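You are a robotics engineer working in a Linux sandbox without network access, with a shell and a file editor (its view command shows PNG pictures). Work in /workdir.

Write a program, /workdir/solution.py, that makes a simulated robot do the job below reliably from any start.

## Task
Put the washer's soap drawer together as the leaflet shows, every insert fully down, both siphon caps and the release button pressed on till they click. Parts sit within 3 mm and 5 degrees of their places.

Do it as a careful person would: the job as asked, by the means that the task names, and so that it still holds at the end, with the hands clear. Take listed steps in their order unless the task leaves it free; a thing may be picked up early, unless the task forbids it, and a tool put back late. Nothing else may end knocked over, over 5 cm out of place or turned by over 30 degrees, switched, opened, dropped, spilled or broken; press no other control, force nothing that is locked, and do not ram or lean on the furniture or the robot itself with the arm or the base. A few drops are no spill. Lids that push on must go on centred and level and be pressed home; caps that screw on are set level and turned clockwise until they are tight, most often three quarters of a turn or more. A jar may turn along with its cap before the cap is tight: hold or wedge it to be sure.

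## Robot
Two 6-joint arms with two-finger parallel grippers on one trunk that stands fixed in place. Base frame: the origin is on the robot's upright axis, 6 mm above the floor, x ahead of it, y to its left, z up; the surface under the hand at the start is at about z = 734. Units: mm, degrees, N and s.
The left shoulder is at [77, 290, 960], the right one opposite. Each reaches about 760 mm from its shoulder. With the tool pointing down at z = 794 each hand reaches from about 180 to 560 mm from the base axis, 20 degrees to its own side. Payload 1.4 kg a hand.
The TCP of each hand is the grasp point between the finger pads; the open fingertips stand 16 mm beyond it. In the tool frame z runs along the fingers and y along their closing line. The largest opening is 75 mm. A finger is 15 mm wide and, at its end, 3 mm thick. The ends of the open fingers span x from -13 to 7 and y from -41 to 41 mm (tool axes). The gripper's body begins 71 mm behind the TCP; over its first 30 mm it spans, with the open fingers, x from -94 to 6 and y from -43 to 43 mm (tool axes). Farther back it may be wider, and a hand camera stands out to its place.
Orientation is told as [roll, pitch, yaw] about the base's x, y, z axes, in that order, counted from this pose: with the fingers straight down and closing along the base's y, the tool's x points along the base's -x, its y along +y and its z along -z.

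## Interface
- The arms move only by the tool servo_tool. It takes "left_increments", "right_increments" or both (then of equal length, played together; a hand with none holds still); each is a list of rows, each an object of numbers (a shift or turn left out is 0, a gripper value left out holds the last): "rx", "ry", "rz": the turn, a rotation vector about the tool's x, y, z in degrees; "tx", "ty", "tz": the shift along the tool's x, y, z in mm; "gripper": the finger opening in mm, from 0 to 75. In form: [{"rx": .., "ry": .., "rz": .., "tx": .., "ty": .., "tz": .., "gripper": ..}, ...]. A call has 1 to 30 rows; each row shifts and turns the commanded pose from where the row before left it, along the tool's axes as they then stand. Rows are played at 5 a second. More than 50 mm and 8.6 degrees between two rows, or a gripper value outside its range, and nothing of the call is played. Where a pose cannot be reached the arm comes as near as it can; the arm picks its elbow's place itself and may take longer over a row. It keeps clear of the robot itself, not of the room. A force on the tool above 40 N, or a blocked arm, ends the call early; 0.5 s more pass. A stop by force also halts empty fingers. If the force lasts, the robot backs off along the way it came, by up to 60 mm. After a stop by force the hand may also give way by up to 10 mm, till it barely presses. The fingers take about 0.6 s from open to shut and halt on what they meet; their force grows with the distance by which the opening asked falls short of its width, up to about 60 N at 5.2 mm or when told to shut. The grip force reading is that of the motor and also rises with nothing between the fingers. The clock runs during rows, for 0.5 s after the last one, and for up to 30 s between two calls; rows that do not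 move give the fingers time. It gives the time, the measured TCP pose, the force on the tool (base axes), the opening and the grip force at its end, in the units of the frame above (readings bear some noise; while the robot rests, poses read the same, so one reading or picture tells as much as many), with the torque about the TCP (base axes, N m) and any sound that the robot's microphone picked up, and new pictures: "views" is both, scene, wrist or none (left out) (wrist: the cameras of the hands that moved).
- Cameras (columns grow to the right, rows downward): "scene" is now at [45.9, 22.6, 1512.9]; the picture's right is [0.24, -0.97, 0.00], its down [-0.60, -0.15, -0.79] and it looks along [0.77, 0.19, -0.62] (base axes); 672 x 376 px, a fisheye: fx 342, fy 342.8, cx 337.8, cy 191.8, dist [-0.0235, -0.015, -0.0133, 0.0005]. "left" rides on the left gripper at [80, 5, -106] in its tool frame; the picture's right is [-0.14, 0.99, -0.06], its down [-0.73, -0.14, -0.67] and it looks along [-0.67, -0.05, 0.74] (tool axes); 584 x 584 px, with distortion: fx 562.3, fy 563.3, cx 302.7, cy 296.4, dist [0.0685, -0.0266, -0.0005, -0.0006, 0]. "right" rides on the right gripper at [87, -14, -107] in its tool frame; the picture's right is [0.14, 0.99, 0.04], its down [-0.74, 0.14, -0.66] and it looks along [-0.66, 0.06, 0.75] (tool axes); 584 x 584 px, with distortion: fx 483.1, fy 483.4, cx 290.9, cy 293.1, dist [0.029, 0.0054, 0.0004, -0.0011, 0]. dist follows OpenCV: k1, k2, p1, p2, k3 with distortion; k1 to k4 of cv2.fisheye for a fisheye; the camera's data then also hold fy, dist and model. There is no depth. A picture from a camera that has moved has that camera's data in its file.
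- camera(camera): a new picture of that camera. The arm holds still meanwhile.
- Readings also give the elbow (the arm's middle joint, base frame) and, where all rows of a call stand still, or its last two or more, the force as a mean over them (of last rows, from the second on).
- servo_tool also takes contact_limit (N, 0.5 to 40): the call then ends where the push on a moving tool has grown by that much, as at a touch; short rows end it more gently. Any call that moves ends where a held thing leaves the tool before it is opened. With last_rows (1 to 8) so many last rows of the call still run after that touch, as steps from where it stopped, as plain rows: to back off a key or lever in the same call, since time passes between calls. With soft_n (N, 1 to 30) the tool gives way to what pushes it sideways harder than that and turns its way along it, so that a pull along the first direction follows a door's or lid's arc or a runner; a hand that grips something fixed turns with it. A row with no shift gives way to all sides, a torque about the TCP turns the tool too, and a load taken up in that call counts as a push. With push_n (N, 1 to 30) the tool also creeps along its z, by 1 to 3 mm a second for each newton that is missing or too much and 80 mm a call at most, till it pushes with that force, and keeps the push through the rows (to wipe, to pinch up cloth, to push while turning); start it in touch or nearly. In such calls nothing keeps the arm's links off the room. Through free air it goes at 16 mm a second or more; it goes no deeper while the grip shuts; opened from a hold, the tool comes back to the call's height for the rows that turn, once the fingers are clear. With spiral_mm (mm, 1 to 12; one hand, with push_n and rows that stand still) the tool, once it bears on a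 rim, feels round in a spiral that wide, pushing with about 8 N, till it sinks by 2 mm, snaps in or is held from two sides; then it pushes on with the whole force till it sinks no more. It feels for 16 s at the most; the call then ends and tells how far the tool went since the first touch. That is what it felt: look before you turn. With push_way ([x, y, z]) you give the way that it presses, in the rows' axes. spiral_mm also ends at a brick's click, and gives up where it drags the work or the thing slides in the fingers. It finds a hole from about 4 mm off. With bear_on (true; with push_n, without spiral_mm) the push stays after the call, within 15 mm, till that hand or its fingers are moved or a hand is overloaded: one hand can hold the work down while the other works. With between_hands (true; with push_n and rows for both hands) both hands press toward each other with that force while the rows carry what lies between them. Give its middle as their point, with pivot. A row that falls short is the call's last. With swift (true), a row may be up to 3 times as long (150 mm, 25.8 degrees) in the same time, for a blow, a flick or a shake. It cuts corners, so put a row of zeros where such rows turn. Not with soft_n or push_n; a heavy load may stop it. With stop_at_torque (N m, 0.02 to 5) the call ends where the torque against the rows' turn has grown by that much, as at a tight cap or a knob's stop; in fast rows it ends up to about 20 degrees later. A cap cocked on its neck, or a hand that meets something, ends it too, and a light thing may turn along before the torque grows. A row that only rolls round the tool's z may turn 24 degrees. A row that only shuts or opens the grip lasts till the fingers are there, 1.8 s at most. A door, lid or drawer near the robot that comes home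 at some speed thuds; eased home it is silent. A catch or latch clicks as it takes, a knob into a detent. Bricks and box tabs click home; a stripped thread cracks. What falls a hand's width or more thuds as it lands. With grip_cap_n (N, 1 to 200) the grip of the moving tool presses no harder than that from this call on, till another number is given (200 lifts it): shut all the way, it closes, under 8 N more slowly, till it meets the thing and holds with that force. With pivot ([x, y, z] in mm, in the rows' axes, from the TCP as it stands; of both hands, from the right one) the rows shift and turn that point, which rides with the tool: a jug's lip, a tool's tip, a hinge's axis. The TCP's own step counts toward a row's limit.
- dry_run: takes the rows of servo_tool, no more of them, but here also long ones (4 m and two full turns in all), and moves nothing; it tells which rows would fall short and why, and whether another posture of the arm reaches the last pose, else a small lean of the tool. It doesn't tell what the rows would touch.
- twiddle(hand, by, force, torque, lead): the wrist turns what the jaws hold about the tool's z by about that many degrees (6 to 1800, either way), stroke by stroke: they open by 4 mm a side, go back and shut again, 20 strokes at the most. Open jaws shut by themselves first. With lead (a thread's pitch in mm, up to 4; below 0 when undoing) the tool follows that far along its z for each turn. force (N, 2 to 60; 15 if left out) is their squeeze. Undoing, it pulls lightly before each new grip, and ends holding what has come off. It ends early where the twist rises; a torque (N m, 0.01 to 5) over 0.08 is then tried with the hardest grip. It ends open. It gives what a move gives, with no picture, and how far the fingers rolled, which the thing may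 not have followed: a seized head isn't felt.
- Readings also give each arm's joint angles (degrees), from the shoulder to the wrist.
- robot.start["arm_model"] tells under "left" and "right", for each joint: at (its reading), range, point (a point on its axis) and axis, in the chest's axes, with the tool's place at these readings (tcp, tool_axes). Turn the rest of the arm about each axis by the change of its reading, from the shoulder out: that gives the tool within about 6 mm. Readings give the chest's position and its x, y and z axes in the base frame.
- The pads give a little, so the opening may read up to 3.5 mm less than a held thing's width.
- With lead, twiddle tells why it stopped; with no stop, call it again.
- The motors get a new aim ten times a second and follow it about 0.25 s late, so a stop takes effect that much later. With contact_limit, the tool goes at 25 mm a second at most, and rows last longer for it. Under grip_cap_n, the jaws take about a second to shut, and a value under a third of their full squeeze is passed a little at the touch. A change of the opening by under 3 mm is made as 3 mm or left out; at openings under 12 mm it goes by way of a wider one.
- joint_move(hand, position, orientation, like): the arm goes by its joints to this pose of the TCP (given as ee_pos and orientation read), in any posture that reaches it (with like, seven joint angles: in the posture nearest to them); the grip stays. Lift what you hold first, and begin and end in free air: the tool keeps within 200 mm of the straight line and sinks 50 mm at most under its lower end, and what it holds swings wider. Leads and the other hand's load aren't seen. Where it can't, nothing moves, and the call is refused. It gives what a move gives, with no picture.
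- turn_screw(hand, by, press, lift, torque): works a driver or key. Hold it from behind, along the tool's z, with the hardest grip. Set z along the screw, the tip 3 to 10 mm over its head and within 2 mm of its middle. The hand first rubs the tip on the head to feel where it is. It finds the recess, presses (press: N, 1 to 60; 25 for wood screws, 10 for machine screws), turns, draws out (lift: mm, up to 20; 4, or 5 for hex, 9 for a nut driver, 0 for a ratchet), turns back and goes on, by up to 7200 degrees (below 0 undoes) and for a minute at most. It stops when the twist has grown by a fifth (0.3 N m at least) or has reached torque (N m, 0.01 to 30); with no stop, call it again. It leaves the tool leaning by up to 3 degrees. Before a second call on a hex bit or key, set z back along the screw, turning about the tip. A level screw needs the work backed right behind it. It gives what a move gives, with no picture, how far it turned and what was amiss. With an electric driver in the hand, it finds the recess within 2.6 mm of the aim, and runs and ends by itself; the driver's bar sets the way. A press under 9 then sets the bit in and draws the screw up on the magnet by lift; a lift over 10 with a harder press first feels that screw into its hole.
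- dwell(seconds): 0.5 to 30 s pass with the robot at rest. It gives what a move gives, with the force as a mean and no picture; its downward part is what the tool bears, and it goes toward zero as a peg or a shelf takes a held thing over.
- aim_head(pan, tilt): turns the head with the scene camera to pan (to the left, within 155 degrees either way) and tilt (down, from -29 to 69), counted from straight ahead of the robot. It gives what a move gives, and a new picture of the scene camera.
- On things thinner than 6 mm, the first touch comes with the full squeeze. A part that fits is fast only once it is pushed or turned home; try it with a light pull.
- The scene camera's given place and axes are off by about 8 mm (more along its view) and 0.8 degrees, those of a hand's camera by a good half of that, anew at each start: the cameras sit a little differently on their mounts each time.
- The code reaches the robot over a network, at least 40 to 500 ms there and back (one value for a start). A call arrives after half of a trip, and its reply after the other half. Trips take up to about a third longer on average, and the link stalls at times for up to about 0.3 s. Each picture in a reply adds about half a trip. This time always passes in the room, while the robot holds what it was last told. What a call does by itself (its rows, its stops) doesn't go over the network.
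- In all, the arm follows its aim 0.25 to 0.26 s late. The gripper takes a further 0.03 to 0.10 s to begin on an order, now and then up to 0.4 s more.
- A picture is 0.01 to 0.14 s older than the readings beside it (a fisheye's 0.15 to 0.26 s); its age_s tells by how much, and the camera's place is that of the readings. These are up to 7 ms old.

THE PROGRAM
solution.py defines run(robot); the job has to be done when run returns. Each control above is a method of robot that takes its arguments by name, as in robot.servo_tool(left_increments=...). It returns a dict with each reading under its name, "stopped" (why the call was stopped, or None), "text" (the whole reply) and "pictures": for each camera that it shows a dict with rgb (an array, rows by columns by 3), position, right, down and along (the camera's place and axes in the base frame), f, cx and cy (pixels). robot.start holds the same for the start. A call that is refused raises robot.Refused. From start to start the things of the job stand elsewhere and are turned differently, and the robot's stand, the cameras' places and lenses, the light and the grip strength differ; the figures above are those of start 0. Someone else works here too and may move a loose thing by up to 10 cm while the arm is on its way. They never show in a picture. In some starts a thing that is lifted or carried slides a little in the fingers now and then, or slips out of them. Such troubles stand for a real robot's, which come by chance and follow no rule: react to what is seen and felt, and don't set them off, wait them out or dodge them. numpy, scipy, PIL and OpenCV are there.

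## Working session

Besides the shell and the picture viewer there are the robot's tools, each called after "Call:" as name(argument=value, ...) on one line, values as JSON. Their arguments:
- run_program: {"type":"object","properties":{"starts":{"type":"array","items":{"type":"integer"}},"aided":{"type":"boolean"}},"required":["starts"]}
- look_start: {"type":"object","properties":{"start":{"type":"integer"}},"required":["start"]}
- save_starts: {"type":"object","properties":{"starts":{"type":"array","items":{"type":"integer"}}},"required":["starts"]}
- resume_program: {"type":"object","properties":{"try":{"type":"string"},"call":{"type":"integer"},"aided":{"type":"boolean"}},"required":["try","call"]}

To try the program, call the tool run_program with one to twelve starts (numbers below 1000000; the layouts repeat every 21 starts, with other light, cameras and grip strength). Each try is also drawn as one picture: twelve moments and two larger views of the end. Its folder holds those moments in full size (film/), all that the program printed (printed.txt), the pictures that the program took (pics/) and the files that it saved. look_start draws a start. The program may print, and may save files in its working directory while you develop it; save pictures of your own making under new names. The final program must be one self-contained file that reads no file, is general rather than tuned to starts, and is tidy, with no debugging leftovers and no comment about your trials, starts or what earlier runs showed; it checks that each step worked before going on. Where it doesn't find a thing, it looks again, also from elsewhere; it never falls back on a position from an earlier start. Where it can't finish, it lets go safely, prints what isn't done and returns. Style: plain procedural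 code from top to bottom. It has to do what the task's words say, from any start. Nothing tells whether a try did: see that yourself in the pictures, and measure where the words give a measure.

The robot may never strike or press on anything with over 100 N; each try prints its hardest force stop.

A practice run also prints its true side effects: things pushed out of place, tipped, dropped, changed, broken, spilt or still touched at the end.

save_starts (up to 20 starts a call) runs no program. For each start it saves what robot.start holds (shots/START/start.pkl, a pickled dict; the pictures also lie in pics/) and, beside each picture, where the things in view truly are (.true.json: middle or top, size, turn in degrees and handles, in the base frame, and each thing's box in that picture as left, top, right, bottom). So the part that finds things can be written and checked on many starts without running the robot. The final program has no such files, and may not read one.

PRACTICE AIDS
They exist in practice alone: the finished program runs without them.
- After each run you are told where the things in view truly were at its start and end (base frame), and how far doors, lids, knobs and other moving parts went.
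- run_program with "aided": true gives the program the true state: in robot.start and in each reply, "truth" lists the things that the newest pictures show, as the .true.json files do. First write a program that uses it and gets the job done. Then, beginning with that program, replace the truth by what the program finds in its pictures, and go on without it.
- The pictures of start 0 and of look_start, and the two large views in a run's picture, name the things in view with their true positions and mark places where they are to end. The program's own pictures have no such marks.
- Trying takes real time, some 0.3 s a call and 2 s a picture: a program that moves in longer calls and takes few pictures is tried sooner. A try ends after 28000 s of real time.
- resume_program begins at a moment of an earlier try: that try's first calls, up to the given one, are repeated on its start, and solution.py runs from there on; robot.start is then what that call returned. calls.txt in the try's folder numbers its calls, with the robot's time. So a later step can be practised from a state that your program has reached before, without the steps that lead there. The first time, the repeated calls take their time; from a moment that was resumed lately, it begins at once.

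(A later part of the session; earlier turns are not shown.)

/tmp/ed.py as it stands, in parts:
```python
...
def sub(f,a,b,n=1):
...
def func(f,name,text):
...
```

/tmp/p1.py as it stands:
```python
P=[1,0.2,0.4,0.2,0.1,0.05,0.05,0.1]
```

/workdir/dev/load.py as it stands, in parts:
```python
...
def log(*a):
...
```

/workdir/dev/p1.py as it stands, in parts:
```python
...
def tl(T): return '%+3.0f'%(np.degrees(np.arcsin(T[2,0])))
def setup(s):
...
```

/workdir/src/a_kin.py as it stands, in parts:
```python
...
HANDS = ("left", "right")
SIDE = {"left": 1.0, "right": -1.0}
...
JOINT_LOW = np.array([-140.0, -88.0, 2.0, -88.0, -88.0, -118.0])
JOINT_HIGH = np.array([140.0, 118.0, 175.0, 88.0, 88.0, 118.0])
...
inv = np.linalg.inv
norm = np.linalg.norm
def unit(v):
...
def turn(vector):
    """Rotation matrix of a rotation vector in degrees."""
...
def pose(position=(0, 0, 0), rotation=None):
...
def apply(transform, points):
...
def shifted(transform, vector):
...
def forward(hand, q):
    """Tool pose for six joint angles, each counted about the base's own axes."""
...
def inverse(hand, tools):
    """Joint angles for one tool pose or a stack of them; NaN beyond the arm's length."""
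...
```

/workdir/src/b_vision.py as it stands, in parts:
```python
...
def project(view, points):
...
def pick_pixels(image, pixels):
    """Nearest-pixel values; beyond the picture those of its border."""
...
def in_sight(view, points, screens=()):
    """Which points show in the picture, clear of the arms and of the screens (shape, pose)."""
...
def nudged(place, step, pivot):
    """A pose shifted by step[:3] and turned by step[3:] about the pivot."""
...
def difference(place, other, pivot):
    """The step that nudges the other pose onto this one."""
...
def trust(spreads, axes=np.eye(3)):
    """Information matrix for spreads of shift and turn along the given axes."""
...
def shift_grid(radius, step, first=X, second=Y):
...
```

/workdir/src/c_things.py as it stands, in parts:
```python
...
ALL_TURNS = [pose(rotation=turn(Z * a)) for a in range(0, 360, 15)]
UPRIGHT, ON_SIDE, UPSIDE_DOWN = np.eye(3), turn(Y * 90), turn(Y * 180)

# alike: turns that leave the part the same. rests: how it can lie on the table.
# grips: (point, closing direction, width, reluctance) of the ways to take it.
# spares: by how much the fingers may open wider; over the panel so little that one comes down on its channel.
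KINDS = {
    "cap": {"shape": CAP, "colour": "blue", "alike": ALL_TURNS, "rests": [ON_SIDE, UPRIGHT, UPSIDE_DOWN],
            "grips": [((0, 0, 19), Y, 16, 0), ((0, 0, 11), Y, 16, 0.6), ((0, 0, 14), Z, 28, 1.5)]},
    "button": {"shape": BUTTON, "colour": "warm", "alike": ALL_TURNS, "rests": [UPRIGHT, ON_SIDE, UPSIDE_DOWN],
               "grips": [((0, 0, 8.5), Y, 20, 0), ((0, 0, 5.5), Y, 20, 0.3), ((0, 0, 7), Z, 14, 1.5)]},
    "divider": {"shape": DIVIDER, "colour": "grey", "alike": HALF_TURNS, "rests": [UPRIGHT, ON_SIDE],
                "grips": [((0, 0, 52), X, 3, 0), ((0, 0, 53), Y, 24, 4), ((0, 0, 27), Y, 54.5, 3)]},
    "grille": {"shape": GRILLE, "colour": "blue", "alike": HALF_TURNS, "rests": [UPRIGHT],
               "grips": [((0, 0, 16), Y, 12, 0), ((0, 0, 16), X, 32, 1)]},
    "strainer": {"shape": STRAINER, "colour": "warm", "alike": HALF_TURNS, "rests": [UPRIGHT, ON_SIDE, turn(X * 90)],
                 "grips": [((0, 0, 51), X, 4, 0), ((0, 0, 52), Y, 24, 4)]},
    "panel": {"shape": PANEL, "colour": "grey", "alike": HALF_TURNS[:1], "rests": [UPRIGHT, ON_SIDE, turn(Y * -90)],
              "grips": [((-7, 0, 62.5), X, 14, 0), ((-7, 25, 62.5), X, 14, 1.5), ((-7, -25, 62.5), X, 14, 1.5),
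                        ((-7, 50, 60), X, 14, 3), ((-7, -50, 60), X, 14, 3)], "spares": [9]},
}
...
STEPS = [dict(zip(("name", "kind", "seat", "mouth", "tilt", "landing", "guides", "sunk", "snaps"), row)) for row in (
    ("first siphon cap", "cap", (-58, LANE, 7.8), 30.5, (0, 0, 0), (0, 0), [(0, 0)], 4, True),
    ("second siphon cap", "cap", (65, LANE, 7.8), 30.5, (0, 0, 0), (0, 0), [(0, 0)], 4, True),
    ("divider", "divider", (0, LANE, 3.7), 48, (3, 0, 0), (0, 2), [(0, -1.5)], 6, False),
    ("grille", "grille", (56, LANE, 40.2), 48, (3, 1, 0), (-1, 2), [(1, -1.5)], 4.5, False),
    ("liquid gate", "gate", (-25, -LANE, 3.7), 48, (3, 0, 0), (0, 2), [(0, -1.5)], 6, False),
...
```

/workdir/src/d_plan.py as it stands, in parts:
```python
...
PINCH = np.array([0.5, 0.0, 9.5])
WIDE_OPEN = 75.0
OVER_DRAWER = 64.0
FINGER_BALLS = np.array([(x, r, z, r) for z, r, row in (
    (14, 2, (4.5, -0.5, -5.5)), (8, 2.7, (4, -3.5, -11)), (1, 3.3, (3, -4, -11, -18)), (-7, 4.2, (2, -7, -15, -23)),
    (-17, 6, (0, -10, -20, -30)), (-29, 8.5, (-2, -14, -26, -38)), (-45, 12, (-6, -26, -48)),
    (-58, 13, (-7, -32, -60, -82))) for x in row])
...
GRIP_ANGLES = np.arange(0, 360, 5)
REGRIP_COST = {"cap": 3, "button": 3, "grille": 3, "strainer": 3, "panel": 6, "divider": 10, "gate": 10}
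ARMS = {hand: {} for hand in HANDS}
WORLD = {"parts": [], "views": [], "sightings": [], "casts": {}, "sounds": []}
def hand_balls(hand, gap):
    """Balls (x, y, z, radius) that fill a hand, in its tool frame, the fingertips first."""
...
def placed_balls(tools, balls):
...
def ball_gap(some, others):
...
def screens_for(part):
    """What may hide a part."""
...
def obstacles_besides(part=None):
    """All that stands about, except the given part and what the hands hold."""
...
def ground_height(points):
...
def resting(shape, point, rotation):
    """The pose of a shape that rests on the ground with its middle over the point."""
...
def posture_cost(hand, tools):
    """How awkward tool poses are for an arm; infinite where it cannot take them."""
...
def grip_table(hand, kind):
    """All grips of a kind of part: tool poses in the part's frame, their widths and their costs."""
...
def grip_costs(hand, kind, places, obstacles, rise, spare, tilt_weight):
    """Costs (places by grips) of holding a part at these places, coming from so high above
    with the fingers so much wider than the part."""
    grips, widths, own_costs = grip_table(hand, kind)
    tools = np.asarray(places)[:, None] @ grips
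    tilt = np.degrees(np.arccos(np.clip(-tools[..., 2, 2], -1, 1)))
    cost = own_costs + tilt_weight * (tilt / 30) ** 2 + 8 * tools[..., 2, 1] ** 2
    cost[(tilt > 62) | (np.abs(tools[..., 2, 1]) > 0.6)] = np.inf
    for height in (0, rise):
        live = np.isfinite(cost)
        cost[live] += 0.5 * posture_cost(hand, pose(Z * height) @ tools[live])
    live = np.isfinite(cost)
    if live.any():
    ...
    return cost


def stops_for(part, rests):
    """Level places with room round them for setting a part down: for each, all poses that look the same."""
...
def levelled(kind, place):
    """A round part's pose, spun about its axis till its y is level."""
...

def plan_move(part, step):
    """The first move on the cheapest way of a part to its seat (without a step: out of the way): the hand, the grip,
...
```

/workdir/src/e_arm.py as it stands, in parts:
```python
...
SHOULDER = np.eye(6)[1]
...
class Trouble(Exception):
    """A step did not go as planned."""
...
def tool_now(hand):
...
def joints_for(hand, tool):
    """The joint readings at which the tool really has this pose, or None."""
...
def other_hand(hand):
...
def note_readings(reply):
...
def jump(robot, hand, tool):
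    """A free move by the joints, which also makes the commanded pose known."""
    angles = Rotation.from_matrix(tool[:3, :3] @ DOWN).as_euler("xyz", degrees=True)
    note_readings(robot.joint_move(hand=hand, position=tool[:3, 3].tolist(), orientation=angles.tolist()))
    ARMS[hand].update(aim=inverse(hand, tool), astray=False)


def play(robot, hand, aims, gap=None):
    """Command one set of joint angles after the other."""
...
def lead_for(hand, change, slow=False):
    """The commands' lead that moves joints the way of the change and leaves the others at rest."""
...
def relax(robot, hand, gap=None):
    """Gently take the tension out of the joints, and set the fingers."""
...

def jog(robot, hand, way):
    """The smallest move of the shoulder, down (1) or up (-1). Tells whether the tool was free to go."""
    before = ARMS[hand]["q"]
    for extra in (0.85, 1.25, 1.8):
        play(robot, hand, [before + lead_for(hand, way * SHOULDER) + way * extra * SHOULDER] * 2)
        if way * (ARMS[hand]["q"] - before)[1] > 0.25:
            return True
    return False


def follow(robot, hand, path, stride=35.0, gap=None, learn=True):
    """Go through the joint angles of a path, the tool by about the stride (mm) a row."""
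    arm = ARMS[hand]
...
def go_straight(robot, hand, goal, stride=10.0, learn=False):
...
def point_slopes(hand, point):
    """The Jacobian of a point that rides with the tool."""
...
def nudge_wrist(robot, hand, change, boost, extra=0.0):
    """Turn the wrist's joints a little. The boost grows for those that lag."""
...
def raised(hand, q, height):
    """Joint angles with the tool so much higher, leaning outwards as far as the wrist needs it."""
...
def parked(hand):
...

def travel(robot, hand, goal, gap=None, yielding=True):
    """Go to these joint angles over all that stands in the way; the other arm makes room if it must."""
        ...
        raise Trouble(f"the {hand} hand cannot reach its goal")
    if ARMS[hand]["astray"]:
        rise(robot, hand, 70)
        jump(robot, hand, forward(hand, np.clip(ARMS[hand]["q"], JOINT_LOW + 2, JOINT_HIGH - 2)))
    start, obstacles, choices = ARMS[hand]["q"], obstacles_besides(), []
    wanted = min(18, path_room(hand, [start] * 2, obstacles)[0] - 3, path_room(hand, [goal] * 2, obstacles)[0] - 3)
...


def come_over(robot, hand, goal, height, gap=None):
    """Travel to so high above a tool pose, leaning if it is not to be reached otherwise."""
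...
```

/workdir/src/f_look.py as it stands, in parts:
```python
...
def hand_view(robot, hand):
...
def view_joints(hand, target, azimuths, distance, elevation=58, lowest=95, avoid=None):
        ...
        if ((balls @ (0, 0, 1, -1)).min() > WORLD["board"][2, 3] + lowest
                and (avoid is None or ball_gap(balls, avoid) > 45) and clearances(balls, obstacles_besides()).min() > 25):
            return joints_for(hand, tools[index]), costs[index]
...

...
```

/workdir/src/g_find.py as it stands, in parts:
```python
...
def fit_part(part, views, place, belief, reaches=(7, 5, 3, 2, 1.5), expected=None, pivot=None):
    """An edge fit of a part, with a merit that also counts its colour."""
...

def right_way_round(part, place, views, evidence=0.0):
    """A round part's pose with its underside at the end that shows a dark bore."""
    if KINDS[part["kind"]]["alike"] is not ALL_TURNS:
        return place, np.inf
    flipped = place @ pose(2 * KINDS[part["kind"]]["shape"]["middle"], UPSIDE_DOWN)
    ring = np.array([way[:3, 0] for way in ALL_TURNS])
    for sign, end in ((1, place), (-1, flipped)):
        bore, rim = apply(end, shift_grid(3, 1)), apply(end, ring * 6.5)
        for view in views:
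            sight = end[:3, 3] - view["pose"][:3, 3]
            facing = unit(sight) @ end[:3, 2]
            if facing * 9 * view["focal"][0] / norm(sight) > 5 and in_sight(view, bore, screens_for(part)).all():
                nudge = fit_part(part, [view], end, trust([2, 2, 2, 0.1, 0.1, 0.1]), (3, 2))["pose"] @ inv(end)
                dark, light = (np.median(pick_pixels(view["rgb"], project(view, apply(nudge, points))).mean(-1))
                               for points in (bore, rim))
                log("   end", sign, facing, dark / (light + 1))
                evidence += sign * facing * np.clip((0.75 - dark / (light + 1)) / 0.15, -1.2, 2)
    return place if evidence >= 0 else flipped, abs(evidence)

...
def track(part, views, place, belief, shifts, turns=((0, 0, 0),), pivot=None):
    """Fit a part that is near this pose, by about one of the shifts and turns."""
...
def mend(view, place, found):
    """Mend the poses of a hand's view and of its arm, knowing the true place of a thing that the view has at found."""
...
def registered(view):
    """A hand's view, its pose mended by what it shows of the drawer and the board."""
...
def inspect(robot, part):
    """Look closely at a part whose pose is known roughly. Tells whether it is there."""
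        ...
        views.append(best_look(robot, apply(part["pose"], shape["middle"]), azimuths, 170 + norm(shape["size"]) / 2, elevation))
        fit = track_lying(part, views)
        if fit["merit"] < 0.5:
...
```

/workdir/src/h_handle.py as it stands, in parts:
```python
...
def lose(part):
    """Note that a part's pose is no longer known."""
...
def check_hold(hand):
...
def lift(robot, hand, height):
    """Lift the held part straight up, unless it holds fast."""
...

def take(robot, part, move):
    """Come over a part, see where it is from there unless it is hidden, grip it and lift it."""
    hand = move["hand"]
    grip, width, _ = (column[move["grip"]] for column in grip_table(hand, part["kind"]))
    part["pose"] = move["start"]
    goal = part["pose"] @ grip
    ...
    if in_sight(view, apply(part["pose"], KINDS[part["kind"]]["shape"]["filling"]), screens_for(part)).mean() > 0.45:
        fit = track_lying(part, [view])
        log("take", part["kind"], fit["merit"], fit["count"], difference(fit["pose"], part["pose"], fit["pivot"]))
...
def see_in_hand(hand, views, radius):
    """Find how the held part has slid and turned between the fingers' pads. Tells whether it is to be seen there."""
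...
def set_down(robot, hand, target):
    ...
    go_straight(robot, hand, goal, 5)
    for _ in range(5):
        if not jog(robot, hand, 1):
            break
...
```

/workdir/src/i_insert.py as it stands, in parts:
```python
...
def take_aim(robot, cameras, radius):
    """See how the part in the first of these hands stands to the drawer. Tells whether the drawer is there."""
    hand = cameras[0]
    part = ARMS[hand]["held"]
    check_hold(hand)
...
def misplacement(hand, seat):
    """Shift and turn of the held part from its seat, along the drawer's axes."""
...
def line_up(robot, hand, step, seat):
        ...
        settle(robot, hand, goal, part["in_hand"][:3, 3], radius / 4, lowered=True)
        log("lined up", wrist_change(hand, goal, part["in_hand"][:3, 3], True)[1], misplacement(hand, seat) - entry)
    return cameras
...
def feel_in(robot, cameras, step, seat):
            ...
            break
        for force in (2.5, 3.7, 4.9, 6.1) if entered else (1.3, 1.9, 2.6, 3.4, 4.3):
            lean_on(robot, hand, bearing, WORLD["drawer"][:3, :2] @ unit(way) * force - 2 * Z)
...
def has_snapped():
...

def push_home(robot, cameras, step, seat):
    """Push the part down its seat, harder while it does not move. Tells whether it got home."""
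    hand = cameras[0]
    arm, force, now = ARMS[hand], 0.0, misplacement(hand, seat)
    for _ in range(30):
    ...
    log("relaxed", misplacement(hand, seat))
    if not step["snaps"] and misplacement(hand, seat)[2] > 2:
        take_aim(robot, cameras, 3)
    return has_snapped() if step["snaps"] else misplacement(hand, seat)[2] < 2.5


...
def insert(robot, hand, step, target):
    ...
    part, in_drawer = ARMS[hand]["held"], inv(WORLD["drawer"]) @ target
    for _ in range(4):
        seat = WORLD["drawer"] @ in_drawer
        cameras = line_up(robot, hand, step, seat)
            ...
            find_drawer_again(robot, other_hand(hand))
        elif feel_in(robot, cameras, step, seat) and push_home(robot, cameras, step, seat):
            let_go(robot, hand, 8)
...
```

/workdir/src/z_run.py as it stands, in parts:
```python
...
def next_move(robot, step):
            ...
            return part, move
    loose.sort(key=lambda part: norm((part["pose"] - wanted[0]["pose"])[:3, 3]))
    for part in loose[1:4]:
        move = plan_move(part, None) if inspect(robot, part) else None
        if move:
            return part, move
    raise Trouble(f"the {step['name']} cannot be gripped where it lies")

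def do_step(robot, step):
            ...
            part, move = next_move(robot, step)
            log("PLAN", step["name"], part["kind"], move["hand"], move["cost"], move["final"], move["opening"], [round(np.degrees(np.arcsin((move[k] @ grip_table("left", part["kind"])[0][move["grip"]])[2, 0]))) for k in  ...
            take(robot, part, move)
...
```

View /tmp/m.png

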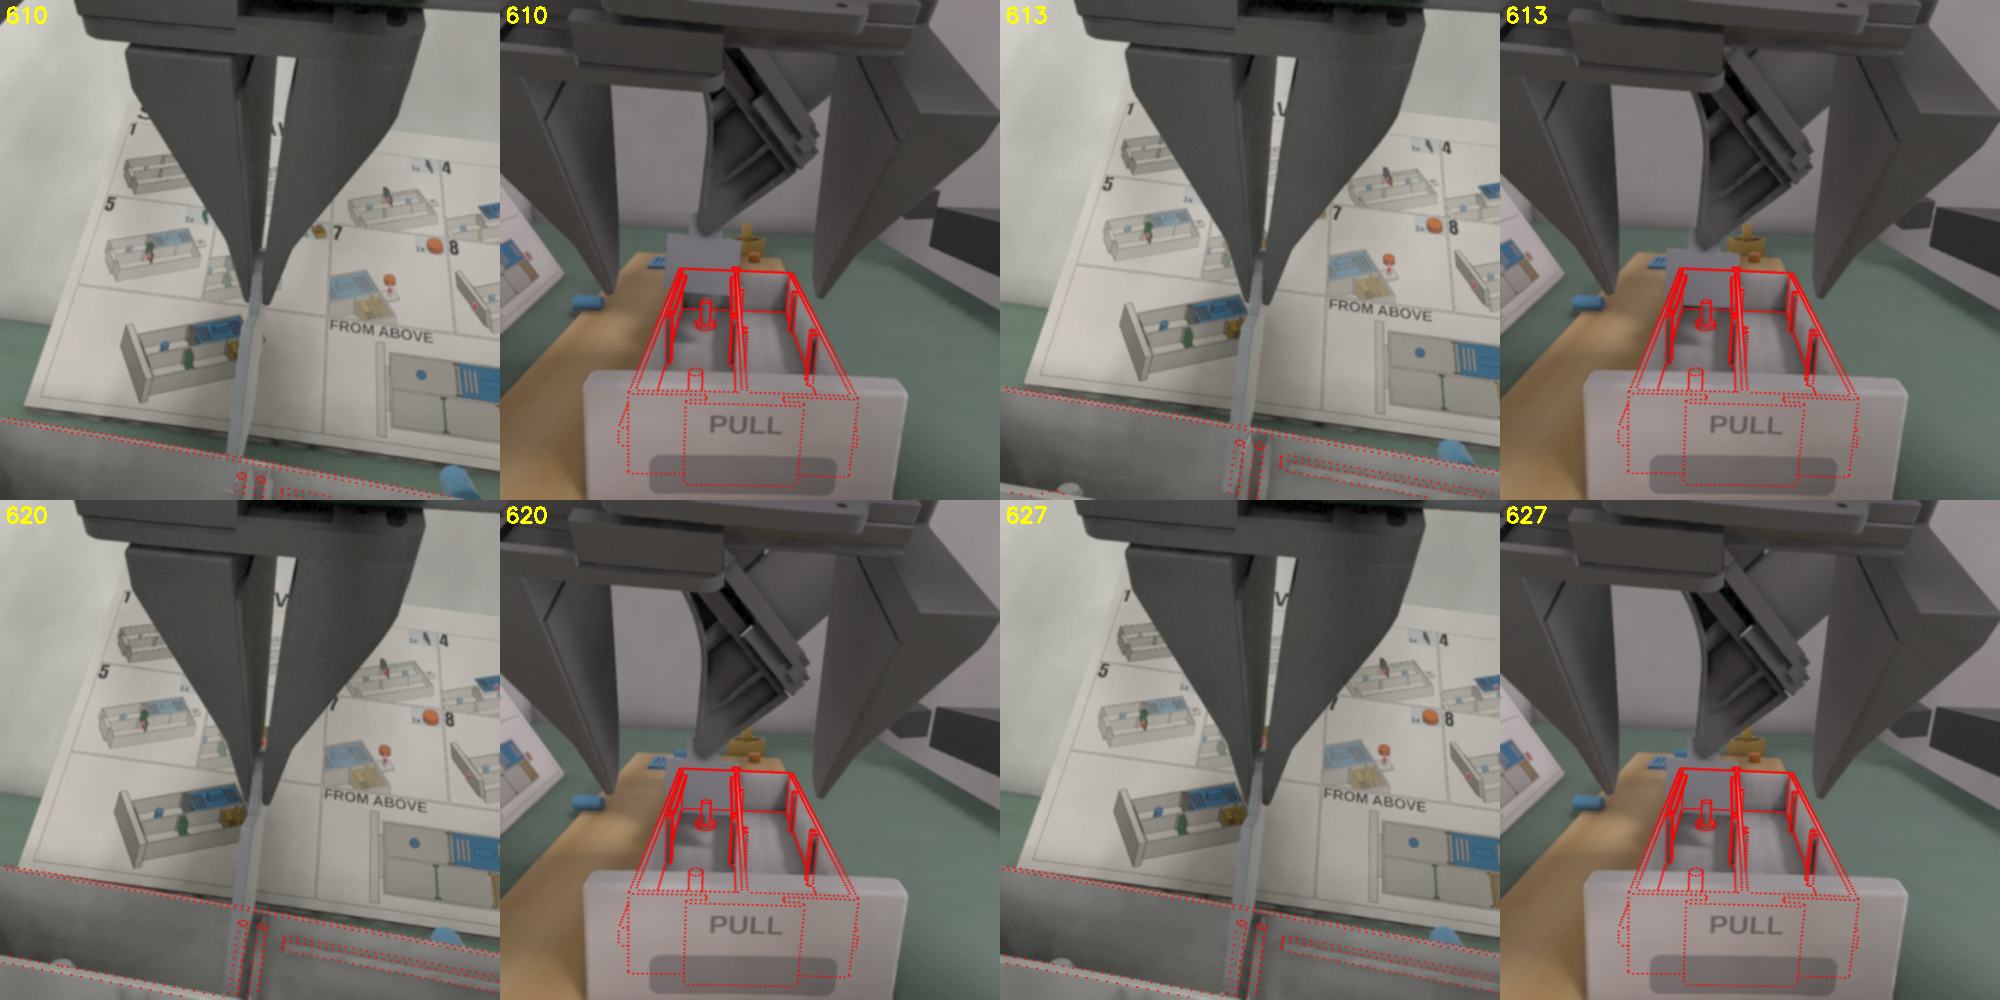

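```bash
cd /workdir && python - <<'EOF'
exec(open('dev/ed.py').read())
# ---- things
sub('c_things.py','''# spares: by how much the fingers may open wider; over the panel so little that one comes down on its channel.
''','''# mark: what tells its two sides apart: dark points, light points, the way into them, their ratio, the turn-over.
''')
sub('c_things.py','''UPRIGHT, ON_SIDE, UPSIDE_DOWN = np.eye(3), turn(Y * 90), turn(Y * 180)
''','''UPRIGHT, ON_SIDE, UPSIDE_DOWN = np.eye(3), turn(Y * 90), turn(Y * 180)
BORE = shift_grid(3, 1), [6.5 * way[:3, 0] for way in ALL_TURNS], Z, 0.75
PULL_FIELD = ([(-14, y, z) for y in (-40, -10, 0, 10, 40) for z in (14, 19, 24)],
              [(-14, y, 35) for y in (-10, 0, 10)] + [(-14, y, z) for y in (-52, 52) for z in (14, 24)], X, 0.86)
MAKESHIFT = 12
''')
sub('c_things.py','((0, 0, 14), Z, 28, 1.5)]},','((0, 0, 14), Z, 28, 1.5)],\n            "mark": (*BORE, pose(28 * Z, UPSIDE_DOWN))},')
sub('c_things.py','((0, 0, 7), Z, 14, 1.5)]},','((0, 0, 7), Z, 14, 1.5)],\n               "mark": (*BORE, pose(14 * Z, UPSIDE_DOWN))},')
sub('c_things.py','[((0, 0, 52), X, 3, 0), ((0, 0, 53), Y, 24, 4), ((0, 0, 27), Y, 54.5, 3)]','[((0, 0, 52), X, 3, 0), ((0, 0, 20), Y, 54.5, MAKESHIFT)]')
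sub('c_things.py','''"rests": [UPRIGHT],
               "grips": [((0, 0, 16), Y, 12, 0), ((0, 0, 16), X, 32, 1)]},''','''"rests": [UPRIGHT, UPSIDE_DOWN, turn(X * 140)],
               "grips": [((0, 0, 16), Y, 12, 0), ((0, 0, 16), X, 32, 1), ((0, 0, 2.5), Y, 54.5, MAKESHIFT)]},''')
sub('c_things.py','[((0, 0, 51), X, 4, 0), ((0, 0, 52), Y, 24, 4)]','[((0, 0, 51), X, 4, 0), ((0, 0, 16), X, 43.6, MAKESHIFT), ((0, 0, 16), Y, 54.5, MAKESHIFT)]')
sub('c_things.py','''              "grips": [((-7, 0, 62.5), X, 14, 0), ((-7, 25, 62.5), X, 14, 1.5), ((-7, -25, 62.5), X, 14, 1.5),
                        ((-7, 50, 60), X, 14, 3), ((-7, -50, 60), X, 14, 3)], "spares": [9]},''','''              "grips": [((-7, y, 62.5), X, 14, abs(y) / 16) for y in (0, 25, -25, 50, -50)]
              + [((-7, y, 33), Z, 66, MAKESHIFT) for y in (40, -40)], "mark": (*PULL_FIELD, pose(-14 * X, turn(Z * 180)))},''')
# ---- plan
sub('d_plan.py','(np.abs(tools[..., 2, 1]) > 0.6)','(np.abs(tools[..., 2, 1]) > 0.7)')
sub('d_plan.py','''OVER_DRAWER = 64.0
''','''OVER_DRAWER = 64.0
STAND_OFF = pose(-60 * Z)
SPARES = (26, 18, 12, 8)
''')
func('d_plan.py','plan_move','''
def plan_regrips(part, onward, targets, aside):
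    """Lower the costs (hands by grips) of going on with a part where setting it down and taking it anew is cheaper,
    and note those places in the targets. A part that is only put aside is done with when it is far from here."""
    kind, grips = part["kind"], grip_table("left", part["kind"])[0]
    is_round = KINDS[kind]["alike"] is ALL_TURNS
    stops = stops_for(part, KINDS[kind]["rests"] if is_round else [UPRIGHT])
    places, stop_of = np.vstack(stops), np.repeat(np.arange(len(stops)), [len(stop) for stop in stops])
    picking = np.array([grip_costs(hand, kind, places, obstacles_besides(part), 30, 20, 0.3) for hand in HANDS])
    # A stout part rights itself when it is let go leaning a little.
    leans = np.arange(-2, 3) if is_round or kind == "strainer" else np.zeros(1, int)
    neighbours = np.array([np.roll(np.arange(len(grips)).reshape(-1, len(GRIP_ANGLES)), -lean, -1).ravel() for lean in leans])
    putting = np.array([picking[..., some] + 0.25 * lean ** 2 for lean, some in zip(leans, neighbours)])
    for _ in range(1 if aside else 4):
        from_stop = np.array([0.0 if aside and norm((stop[0] - part["pose"])[:2, 3]) > 150 else np.inf for stop in stops])
        np.minimum.at(from_stop, stop_of, (picking + onward[:, None]).min((0, 2)))
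        by_stop = putting.min(0) + from_stop[stop_of][:, None] + REGRIP_COST[kind]
        for h, g in np.argwhere(by_stop.min(1) < onward - 1e-6):
            best = by_stop[h, :, g].argmin()
            leaning = grips[neighbours[putting[:, h, best, g].argmin(), g]]
            onward[h, g], targets[h, g] = by_stop[h, best, g], places[best] @ leaning @ inv(grips[g])


def plan_hand_over(kind, taking, onward):
    """The cheapest way to pass a part from hand to hand in the air, for the costs (hands by grips) of taking it
    and of going on with it: that cost, the first hand's index, both grips and the part's pose."""
    grips, widths, _ = grip_table("left", kind)
    meetings = np.array([pose((400, 0, WORLD["board"][2, 3] + 190), rotation) @ pose(-KINDS[kind]["shape"]["middle"])
                         for rotation in Rotation.random(1500, 0).as_matrix()])
    best = np.inf, 0, 0, 0, None
    for h, hands in enumerate((HANDS, HANDS[::-1])):
        choices = [], []
        for hand, costs, ways in zip(hands, (taking[h], onward[1 - h]), choices):
            for g in 3 * np.argsort(costs[::3])[:30]:
                tools = meetings @ grips[g]
                cost = costs[g] + (posture_cost(hand, tools) + posture_cost(hand, tools @ STAND_OFF)) / 2
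                ways.append((g, np.where(tools[:, 2, 2] < 0, cost, np.inf),
                             placed_balls(grips[g], hand_balls(hand, min(widths[g] + 20, WIDE_OPEN)))))
        for first, first_cost, first_balls in choices[0]:
            for second, second_cost, second_balls in choices[1]:
                fingers = ball_gap(first_balls, second_balls)
                bodies = ball_gap(first_balls[first_balls[:, 3] > 10], second_balls[second_balls[:, 3] > 10])
                cost = first_cost + second_cost + (max(20 - fingers, 0) / 6) ** 2 + (max(70 - bodies, 0) / 15) ** 2
                if cost.min() < best[0] and fingers > 5:
                    best = cost.min(), h, first, second, meetings[cost.argmin()]
    return best


def plan_move(part, step):
    """The first move on the cheapest way of a part to its seat (without a step: out of the way): the hand, the grip,
    the fingers' opening, the part's pose for that grip and where it goes, or the move of the hand that it is passed to.
    None if there is no way."""
    kind, obstacles = part["kind"], obstacles_besides(part)
    alike, grips, widths = np.array(KINDS[kind]["alike"]), *grip_table("left", kind)[:2]
    starts = levelled(kind, part["pose"]) @ alike
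    taking = np.array([[grip_costs(hand, kind, starts, obstacles, 30, spare, 0.3) + (14 / spare) ** 2 - 0.29
                        for spare in SPARES] for hand in HANDS])
    for hand, grip in part.get("bad grips", ()):
        taking[HANDS.index(hand), :, :, widths == widths[grip]] += 0.7
    if not np.isfinite(taking).any():
        return None
    direct, targets = np.full((2, len(grips)), np.inf), np.zeros((2, len(grips), 4, 4))
    if step:
        seats, rise = WORLD["drawer"] @ pose(step["seat"]) @ alike, OVER_DRAWER - step["seat"][2]
        seating = np.array([grip_costs(hand, kind, pose(4 * Z) @ seats, obstacles, rise, 7, 1.5) for hand in HANDS])
        direct, targets = seating.min(1), seats[seating.argmin(1)]
    least, onward = taking.min((1, 2)), direct.copy()
    if (least + direct).min() > REGRIP_COST[kind] + 1:
        plan_regrips(part, onward, targets, not step)

    def move(h, g, start, spare):
        return {"hand": HANDS[h], "grip": g, "opening": min(widths[g] + spare, WIDE_OPEN), "start": start,
                "target": targets[h, g], "final": onward[h, g] == direct[h, g]}

    cost, (h, g), passed_on = (least + onward).min(), np.unravel_index((least + onward).argmin(), least.shape), None
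    if cost > 2 * MAKESHIFT:
        passing = plan_hand_over(kind, least, onward)
        if passing[0] < cost + MAKESHIFT:
            cost, h, g = passing[:3]
            passed_on = move(1 - h, *passing[3:], SPARES[0])
    spare, start = np.unravel_index(taking[h, :, :, g].argmin(), taking.shape[1:3])
    log("  plan cost", cost)
    return dict(move(h, g, starts[start], SPARES[spare]), passed_on=passed_on) if np.isfinite(cost) else None
''')
# ---- arm
func('e_arm.py','jog','''
def jog(robot, hand, way):
    """The smallest move of the shoulder, down (1) or up (-1). Tells whether the tool was free to go."""
    before, height = ARMS[hand]["q"], tool_now(hand)[2, 3]
    for extra in (0.85, 1.25, 1.8):
        play(robot, hand, [before + lead_for(hand, way * SHOULDER) + way * extra * SHOULDER] * 2)
        if way > 0 and ARMS[hand]["force"][2] > 3:
            break
        if way * (ARMS[hand]["q"] - before)[1] > 0.25:
            return way * (height - tool_now(hand)[2, 3]) > 1.2
    return False
''')
func('e_arm.py','wrist_change','''
def wrist_change(hand, goal, point, lowered=False, axes=np.eye(3)):
    """The change of the wrist's joints that brings a point of the tool in line, along the third of the axes, with its
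    place in the goal pose, and the miss that it mends. If the shoulder is yet to lower the tool, its arc is allowed for."""
    here, both = tool_now(hand), np.kron(np.eye(2), axes.T)
    slopes, miss = both @ point_slopes(hand, point), both @ difference(goal, here, apply(here, point))
    rows, joints = ([0, 1, 5, 2], [3, 4, 5, 1]) if lowered else ([0, 1, 5], [3, 4, 5])
    change = np.r_[0, 0, 0, np.linalg.lstsq(slopes[np.ix_(rows, joints)], miss[rows], rcond=0.01)[0][:3]]
    return change, miss - slopes[:, 1] * miss[2] / slopes[2, 1] if lowered else miss
''')
func('e_arm.py','settle','''
def settle(robot, hand, goal, point=PINCH, tolerance=1.0, lowered=False, axes=np.eye(3), tries=7):
    """Bring a point of the tool over its place in the goal pose. The large joints move in jerks,
    so this is left to the wrist."""
    boost = np.zeros((2, 6))
    for _ in range(tries):
        change, miss = wrist_change(hand, goal, point, lowered, axes)
        if norm(miss[:2]) < tolerance and abs(miss[5]) < tolerance:
            break
        nudge_wrist(robot, hand, change, boost)
''')
sub('e_arm.py','''    if ARMS[hand]["astray"]:
        rise(robot, hand, 70)
        jump(robot, hand, forward(hand, np.clip(ARMS[hand]["q"], JOINT_LOW + 2, JOINT_HIGH - 2)))
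    start,''','''    if ARMS[hand]["astray"]:
        get_clear(robot, hand)
    start,''')
sub('e_arm.py','''def travel(robot,''','''def get_clear(robot, hand):
    """After a stop, go up into free air and make the commanded pose known again. The other arm gives way if it must."""
    try:
        rise(robot, hand, 70)
    except Trouble:
        other = other_hand(hand)
        follow(robot, other, [raised(other, ARMS[other]["q"], 30) + (12 * SIDE[other], 0, 0, 0, 0, 0)], 10, learn=False)
        rise(robot, hand, 40)
    jump(robot, hand, forward(hand, np.clip(ARMS[hand]["q"], JOINT_LOW + 2, JOINT_HIGH - 2)))


def travel(robot,''')
sub('e_arm.py','''    note_readings(robot.joint_move(hand=hand, position=tool[:3, 3].tolist(), orientation=angles.tolist()))
''','''    try:
        note_readings(robot.joint_move(hand=hand, position=tool[:3, 3].tolist(), orientation=angles.tolist()))
    except robot.Refused as refusal:
        raise Trouble(f"a move of the {hand} arm was refused: {refusal}") from refusal
''')
# ---- find
func('g_find.py','right_way_round','''
def right_way_round(part, place, views, evidence=0.0):
    """A part's pose with its dark mark on the side where the views show it, and how sure that is."""
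    if "mark" not in KINDS[part["kind"]]:
        return place, np.inf
    mark, around, inward, shade, turn_over = KINDS[part["kind"]]["mark"]
    for sign, side in ((1, place), (-1, place @ turn_over)):
        for view in views:
            sight = apply(side, np.mean(mark, 0)) - view["pose"][:3, 3]
            facing = unit(sight) @ side[:3, :3] @ inward
            if facing * 9 * view["focal"][0] / norm(sight) > 5 and in_sight(view, apply(side, mark), screens_for(part)).all():
                exact = fit_part(part, [view], side, trust([2, 2, 2, 0.1, 0.1, 0.1]), (3, 2))["pose"]
                dark, light = (np.median(pick_pixels(view["rgb"], project(view, apply(exact, points))).mean(-1))
                               for points in (mark, around))
                log("   end", sign, facing, dark / (light + 1))
                evidence += sign * facing * np.clip((shade - dark / (light + 1)) / (0.6 - 0.6 * shade), -1.2, 2)
    return place if evidence >= 0 else place @ turn_over, abs(evidence)
''')
func('g_find.py','track_lying','''
def track_lying(part, views, height_doubt):
    """Fit a part that lies about where it was seen last."""
    tilted = np.abs(part["pose"][2, :3]).max() < 0.995 and abs(part["pose"][2, 2]) > 0.1
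    belief = trust([4, 4, height_doubt] + [3 if tilted else 0.2] * 2 + [5])
    return track(part, views, part["pose"], belief, shift_grid(12, 1.2), np.outer((-6, 0, 6), Z))
''')
sub('g_find.py','fit = track_lying(part, views)','fit = track_lying(part, views, 0.7)')
# ---- handle
func('h_handle.py','take','''
def descend(robot, hand, goal, tolerance):
    """Lower the open fingers round a part, anew if one comes down on top of it. Tells whether they got there."""
    tips = placed_balls(goal, hand_balls(hand, ARMS[hand]["gap"]))
    floor, aim = max((ground_height(tips[:, :3]) - tips @ (0, 0, 1, -1)).max(), 0), goal
    for _ in range(3):
        settle(robot, hand, goal, tolerance=tolerance)
        go_straight(robot, hand, aim, 8)
        for jogs_left in range(3, -1, -1):
            miss = apply(tool_now(hand), PINCH) - apply(goal, PINCH)
            if -2.5 < miss[2] < 3 or not jogs_left or not jog(robot, hand, np.sign(miss[2])):
                break
        log("  descend", miss, floor)
        if miss[2] < floor + 5.5:
            settle(robot, hand, goal, tolerance=1.3, tries=4)
            return True
        rise(robot, hand, 20)
        aim = shifted(aim, miss * (-0.7, -0.7, 0))
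    return False


def grasp(robot, part, move, goal):
    """Shut the fingers, which stand near the goal pose, on a part. Tells whether they hold it."""
    hand = move["hand"]
    grip, width, _ = (column[move["grip"]] for column in grip_table(hand, part["kind"]))
    relax(robot, hand, min(width + 16, move["opening"]))
    play(robot, hand, [ARMS[hand]["aim"]] * 3, 0)
    log("gripped", ARMS[hand]["gap"], difference(tool_now(hand), goal, apply(goal, PINCH)))
    if not max(width - 4.5, 0.6) < ARMS[hand]["gap"] < width + 2:
        relax(robot, hand, move["opening"])
        return False
    slip = apply(inv(tool_now(hand)) @ goal, PINCH) - PINCH
    part.update(pose=None, in_hand=shifted(inv(grip), slip * (1, 0, 1)), width=width, grip=move["grip"])
    ARMS[hand]["held"] = part
    return True


def take(robot, part, move):
    """Come over a part, see where it is from there unless it is hidden, grip it and lift it."""
    hand = move["hand"]
    part["pose"] = move["start"]
    part.setdefault("bad grips", []).append((hand, move["grip"]))
    goal = part["pose"] @ grip_table(hand, part["kind"])[0][move["grip"]]
    come_over(robot, hand, goal, 30, move["opening"])
    view = registered(hand_view(robot, hand))
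    if in_sight(view, apply(part["pose"], KINDS[part["kind"]]["shape"]["filling"]), screens_for(part)).mean() > 0.45:
        fit = track_lying(part, [view], 0.1)
        log("take", part["kind"], fit["merit"], fit["count"], difference(fit["pose"], part["pose"], fit["pivot"]))
        if fit["merit"] < 0.3:
            raise lose(part)
        goal = nudged(goal, difference(fit["pose"], part["pose"], apply(goal, PINCH)) * (1, 1, 1, 0, 0, 1), apply(goal, PINCH))
    if norm((goal - tool_now(hand))[:2, 3]) > 5:
        go_straight(robot, hand, shifted(goal, 30 * Z))
    spare = move["opening"] - grip_table(hand, part["kind"])[1][move["grip"]]
    if not (descend(robot, hand, goal, spare / 9) and grasp(robot, part, move, goal)):
        rise(robot, hand, 50)
        raise Trouble(f"the fingers missed the {part['kind']}")
    lift(robot, hand, 50)
    part["bad grips"].pop()


def hand_over(robot, part, move):
    """Hold a part out in the air, and take it with the other hand."""
    taker, giver = move["hand"], other_hand(move["hand"])
    grip, width = grip_table(taker, part["kind"])[0][move["grip"]], part["width"]
    travel(robot, giver, joints_for(giver, move["start"] @ inv(part["in_hand"])))
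    travel(robot, taker, joints_for(taker, move["start"] @ grip @ STAND_OFF), move["opening"], False)
    for _ in range(3):
        check_hold(giver)
        see_in_hand(giver, [hand_view(robot, giver)], 7)
        place, view = tool_now(giver) @ part["in_hand"], hand_view(robot, taker)
        fit = track(part, [view], place, trust([1] * 6), shift_grid(10, 1, *view["pose"][:3, :2].T))
        log("offered", fit["merit"], fit["count"], difference(fit["pose"], place, fit["pivot"]))
        if fit["merit"] > 0.4:
            mend(view, place, fit["pose"])
        go_straight(robot, taker, place @ grip @ pose(-30 * Z))
        go_straight(robot, taker, place @ grip, 7)
        settle(robot, taker, place @ grip, tolerance=1.5, axes=tool_now(taker)[:3, :3], tries=4)
        settle(robot, giver, tool_now(taker) @ inv(part["in_hand"] @ grip), apply(part["in_hand"] @ grip, PINCH), 1.5,
               axes=tool_now(giver)[:3, :3], tries=4)
        if grasp(robot, part, move, tool_now(giver) @ part["in_hand"] @ grip):
            ARMS[giver]["held"] = None
            relax(robot, giver, width + 20)
            go_straight(robot, giver, tool_now(giver) @ STAND_OFF)
            travel(robot, giver, parked(giver))
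            return
        go_straight(robot, taker, place @ grip @ STAND_OFF)
    raise Trouble(f"the {part['kind']} could not be passed to the other hand")
''')
sub('h_handle.py','''    for _ in range(5):
        if not jog(robot, hand, 1):''','''    for _ in range(4):
        if not jog(robot, hand, 1):''')
# ---- insert
sub('f_look.py','ball_gap(balls, avoid) > 45','ball_gap(balls, avoid) > 62')
sub('i_insert.py','(2.5, 3.7, 4.9, 6.1) if entered','(2.5, 3.7, 4.9) if entered')
sub('i_insert.py','''    if not step["snaps"] and misplacement(hand, seat)[2] > 2:
        take_aim(robot, cameras, 3)
    return has_snapped() if step["snaps"] else misplacement(hand, seat)[2] < 2.5
''','''    return has_snapped() if step["snaps"] else misplacement(hand, seat)[2] < 4.5
''')
sub('i_insert.py','def push_home(robot, cameras, step, seat):','def push_home(robot, hand, step, seat):')
sub('i_insert.py','''    hand = cameras[0]
    arm, force, now''','''    arm, force, now''')
sub('i_insert.py','and push_home(robot, cameras, step, seat)','and push_home(robot, hand, step, seat)')
sub('i_insert.py','''    for _ in range(4):
        seat = WORLD''','''    for _ in range(5):
        seat = WORLD''')
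# ---- run
sub('z_run.py','''    loose.sort(key=lambda part: norm((part["pose"] - wanted[0]["pose"])[:3, 3]))
    for part in loose[1:4]:
        move = plan_move(part, None) if inspect(robot, part) else None
        if move:
            return part, move
''','''    spots = np.array([wanted[0]["pose"][:3, 3], seat])
    distances = [norm(part["pose"][:3, 3] - spots, axis=1).min() for part in loose]
    for index in np.argsort(distances):
        part = loose[index]
        move = part is not wanted[0] and distances[index] < 130 and inspect(robot, part) and plan_move(part, None)
        if move:
            return part, move
''')
sub('z_run.py','move["hand"], move["cost"], move["final"],','move["hand"], move["final"], bool(move["passed_on"]),')
sub('z_run.py','''            take(robot, part, move)
''','''            take(robot, part, move)
            if move["passed_on"]:
                move = move["passed_on"]
                hand_over(robot, part, move)
''')
EOF
cat dev/p1.py dev/f1.py
```

```text
exec(open('/workdir/dev/v.py').read())
NAME={'cap':'blue siphon cap','button':'orange release button','divider':'grey divider','gate':'green liquid gate','grille':'blue grille','strainer':'yellow strainer','panel':'front panel'}
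def tpose(t,kind):
    S=KINDS[kind]['shape'];R=turn(Z*t['yaw'])@turn(Y*(t['tilt'] if t['tilt']>80 else 0))
    return pose(t['centre'],R)@pose(-(S['points'].min(0)+S['points'].max(0))/2)
def tl(T): return '%+3.0f'%(np.degrees(np.arcsin(T[2,0])))
def setup(s):
    T=[t for c in ['scene','left','right'] for t in json.load(open(f'shots/{s}/pics/000_{c}.true.json'))['things']]
    T=list({tuple(t['centre']):t for t in T}.values());d=[t for t in T if t['name']=='soap drawer']
    if not d: return
    D=pose(d[0]['centre'],turn(Z*d[0]['yaw']))@pose((-11.5,0,-24));WORLD.update(drawer=D,board=D,leaflet=D@pose((100,230,-12),turn(X*-25)))
    WORLD['parts']=[{'kind':k,'pose':tpose(t,k)} for k in NAME for t in T if t['name']==NAME[k]]
    st=pickle.load(open(f'shots/{s}/start.pkl','rb'))
    for h in HANDS: ARMS[h].update(offsets=np.zeros(6),mount=inv(read_pose(st,h))@make_view(st['pictures'][h])['pose'])
    return 1
if __name__=='__main__':
  for s in map(int,sys.argv[1:]):
    if not setup(s): continue
    print('==',s)
    for step in STEPS:
        ps=[p for p in WORLD['parts'] if p['kind']==step['kind'] and 'done' not in p]
        if not ps: continue
        p=ps[0];out=[];t=time.time()
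        for k in range(5):
            m=plan_move(p,step);G=grip_table('left',p['kind'])
            if m is None: out.append('NONE');break
            out.append('%s c%.1f w%d o%d %s>%s e%.0f'%(m['hand'][0],m['cost'],G[1][m['grip']],m['opening'],tl(m['start']@G[0][m['grip']]),tl(m['target']@G[0][m['grip']]),inverse(m['hand'],m['target']@G[0][m['grip']])[2]))
            P=m['target']
            if not m['final']:
                zt=P[:3,2];zt=np.sign(zt[2])*Z if abs(zt[2])>.7 else unit(zt*(1,1,0));S=KINDS[p['kind']]['shape']
                P=resting(S,apply(P,S['points'].mean(0)),turn_onto(P[:3,2],zt)@P[:3,:3])
            p['pose']=P
            if m['final']:break
        p['done']=1;p['pose']=WORLD['drawer']@pose(step['seat']);print('  ',step['kind'],' | '.join(out),'%.1fs'%(time.time()-t))
exec(open('/workdir/dev/load.py').read())
VERB=int(os.environ.get('V',0));ims=[]
for run in sys.argv[1:]:
    if not glob.glob(run+'/state*'): continue
    load(run);WORLD['casts']={};WORLD['parts']=[];V=WORLD['views'];learn_casts(V);TP=true_parts(run) if truths(run) else [];print(run)
    for v in V: v.pop('blur',0)
    for k in ('grille','strainer','gate','panel','divider','cap','cap','button'):
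        t=time.time();p={'kind':k,'pose':None};WORLD['parts'].append(p);f=locate(p,V)
        if f is None: print('  ',k,'NONE');continue
        p['pose']=P=f['pose'];S=KINDS[k]['shape'];c=apply(P,S['middle']);o='   %-8s m%.2f s%.2f u%.1f tilt%3.0f %.1fs'%(k,f['merit'],f['score'],f['sureness'],angle_between(P[:3,2],Z),time.time()-t)
        T=[x for x in TP if x[0]==k]
        if T:
            _,tc,tt=min(T,key=lambda x:norm(x[1]-c));o+=' d%s tilt %d yaw %.0f'%(c-tc,tt['tilt'],(np.degrees(np.arctan2(*P[1::-1,2 if 80<tt['tilt']<100 else 0]))-tt['yaw']+180)%360-180)
        print(o)
        v=max(V,key=lambda v:in_sight(v,apply(P,S['points'])).mean()**2*v['focal'][0]/norm(v['pose'][:3,3]-c));ims.append(draw(v,[(S,P)],2 if k in('cap','button') else 1,220))
montage(ims,8)
```

```bash
cd /workdir && sed -i "s/m\['cost'\]/COST[-1]/; 1a COST=[0]\ndef log(*a): COST.append(a[-1])" dev/p1.py && cat > dev/p2.py <<'EOF'
__name__='x'
exec(open('/workdir/dev/p1.py').read())
np.set_printoptions(precision=0,suppress=True,linewidth=200)
setup(1);rng=np.random.default_rng(int(sys.argv[1]))
WORLD['parts']=[]
for step in [STEPS[i] for i in (2,7,5,3)]:
    k=step['kind'];S=KINDS[k]['shape'];G=grip_table('left',k)
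    for rest in KINDS[k]['rests'][1:]:
        for n in range(3):
            p={'kind':k,'pose':resting(S,apply(WORLD['board'],(rng.choice([-290,250]),rng.uniform(0,90),0)),turn(Z*rng.uniform(0,360))@rest)};WORLD['parts']=[p]
            t=time.time();m=plan_move(p,step)
            if not m: print(k,'NONE',p['pose'][:3,3]);continue
            o='%s %s c%.1f w%d o%d %s'%(k,m['hand'],COST[-1],G[1][m['grip']],m['opening'],tl(m['start']@G[0][m['grip']]))
            m2=m['passed_on']
            if m2:
                B=[placed_balls(G[0][x['grip']],hand_balls(x['hand'],min(75,G[1][x['grip']]+20))) for x in (m,m2)]
                qs=[inverse(x['hand'],m2['start']@G[0][x['grip']]) for x in (m,m2)]
                o+=' -> %s w%d final %d %s q %s %s gaps %.0f %.0f'%(apply(G[0][m2['grip']],PINCH),G[1][m2['grip']],m2['final'],tl(m2['target']@G[0][m2['grip']]),*qs,ball_gap(*B),ball_gap(*[b[b[:,3]>10] for b in B]))
            print(o,'%.1fs'%(time.time()-t))
EOF
python dev/p2.py 0
```

```text
Traceback (most recent call last):
  File "/workdir/dev/p2.py", line 7, in <module>
    k=step['kind'];S=KINDS[k]['shape'];G=grip_table('left',k)
                                         ~~~~~~~~~~^^^^^^^^^^
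  File "/workdir/src/d_plan.py", line 130, in grip_table
    balls = placed_balls(np.array(tools), np.array([hand_balls(hand, width + 3) for width in widths]))
                                                    ~~~~~~~~~~^^^^^^^^^^^^^^^^^
  File "/workdir/src/d_plan.py", line 28, in hand_balls
    return np.vstack([both, HAND_BALLS, np.r_[apply(ARMS[hand]["mount"], (0, 0, -8)), 21]])
                                                    ~~~~~~~~~~^^^^^^^^^
KeyError: 'mount'
```

```bash
cd /workdir && python dev/f1.py runs/018_start{0,4,7,8} runs/017_start{1,2,3} 2>&1 | grep -E "runs|grille|panel|Error|line"
```

```text
runs/018_start0
   grille NONE
   panel NONE
runs/018_start4
   grille NONE
   panel NONE
runs/018_start7
   grille NONE
   panel NONE
runs/018_start8
   grille NONE
   panel NONE
runs/017_start1
   grille NONE
   panel NONE
runs/017_start2
   grille NONE
   panel NONE
runs/017_start3
   grille NONE
   panel NONE
  File "/workdir/dev/f1.py", line 16, in <module>
  File "/workdir/dev/lib.py", line 21, in montage
ValueError: max() iterable argument is empty
```

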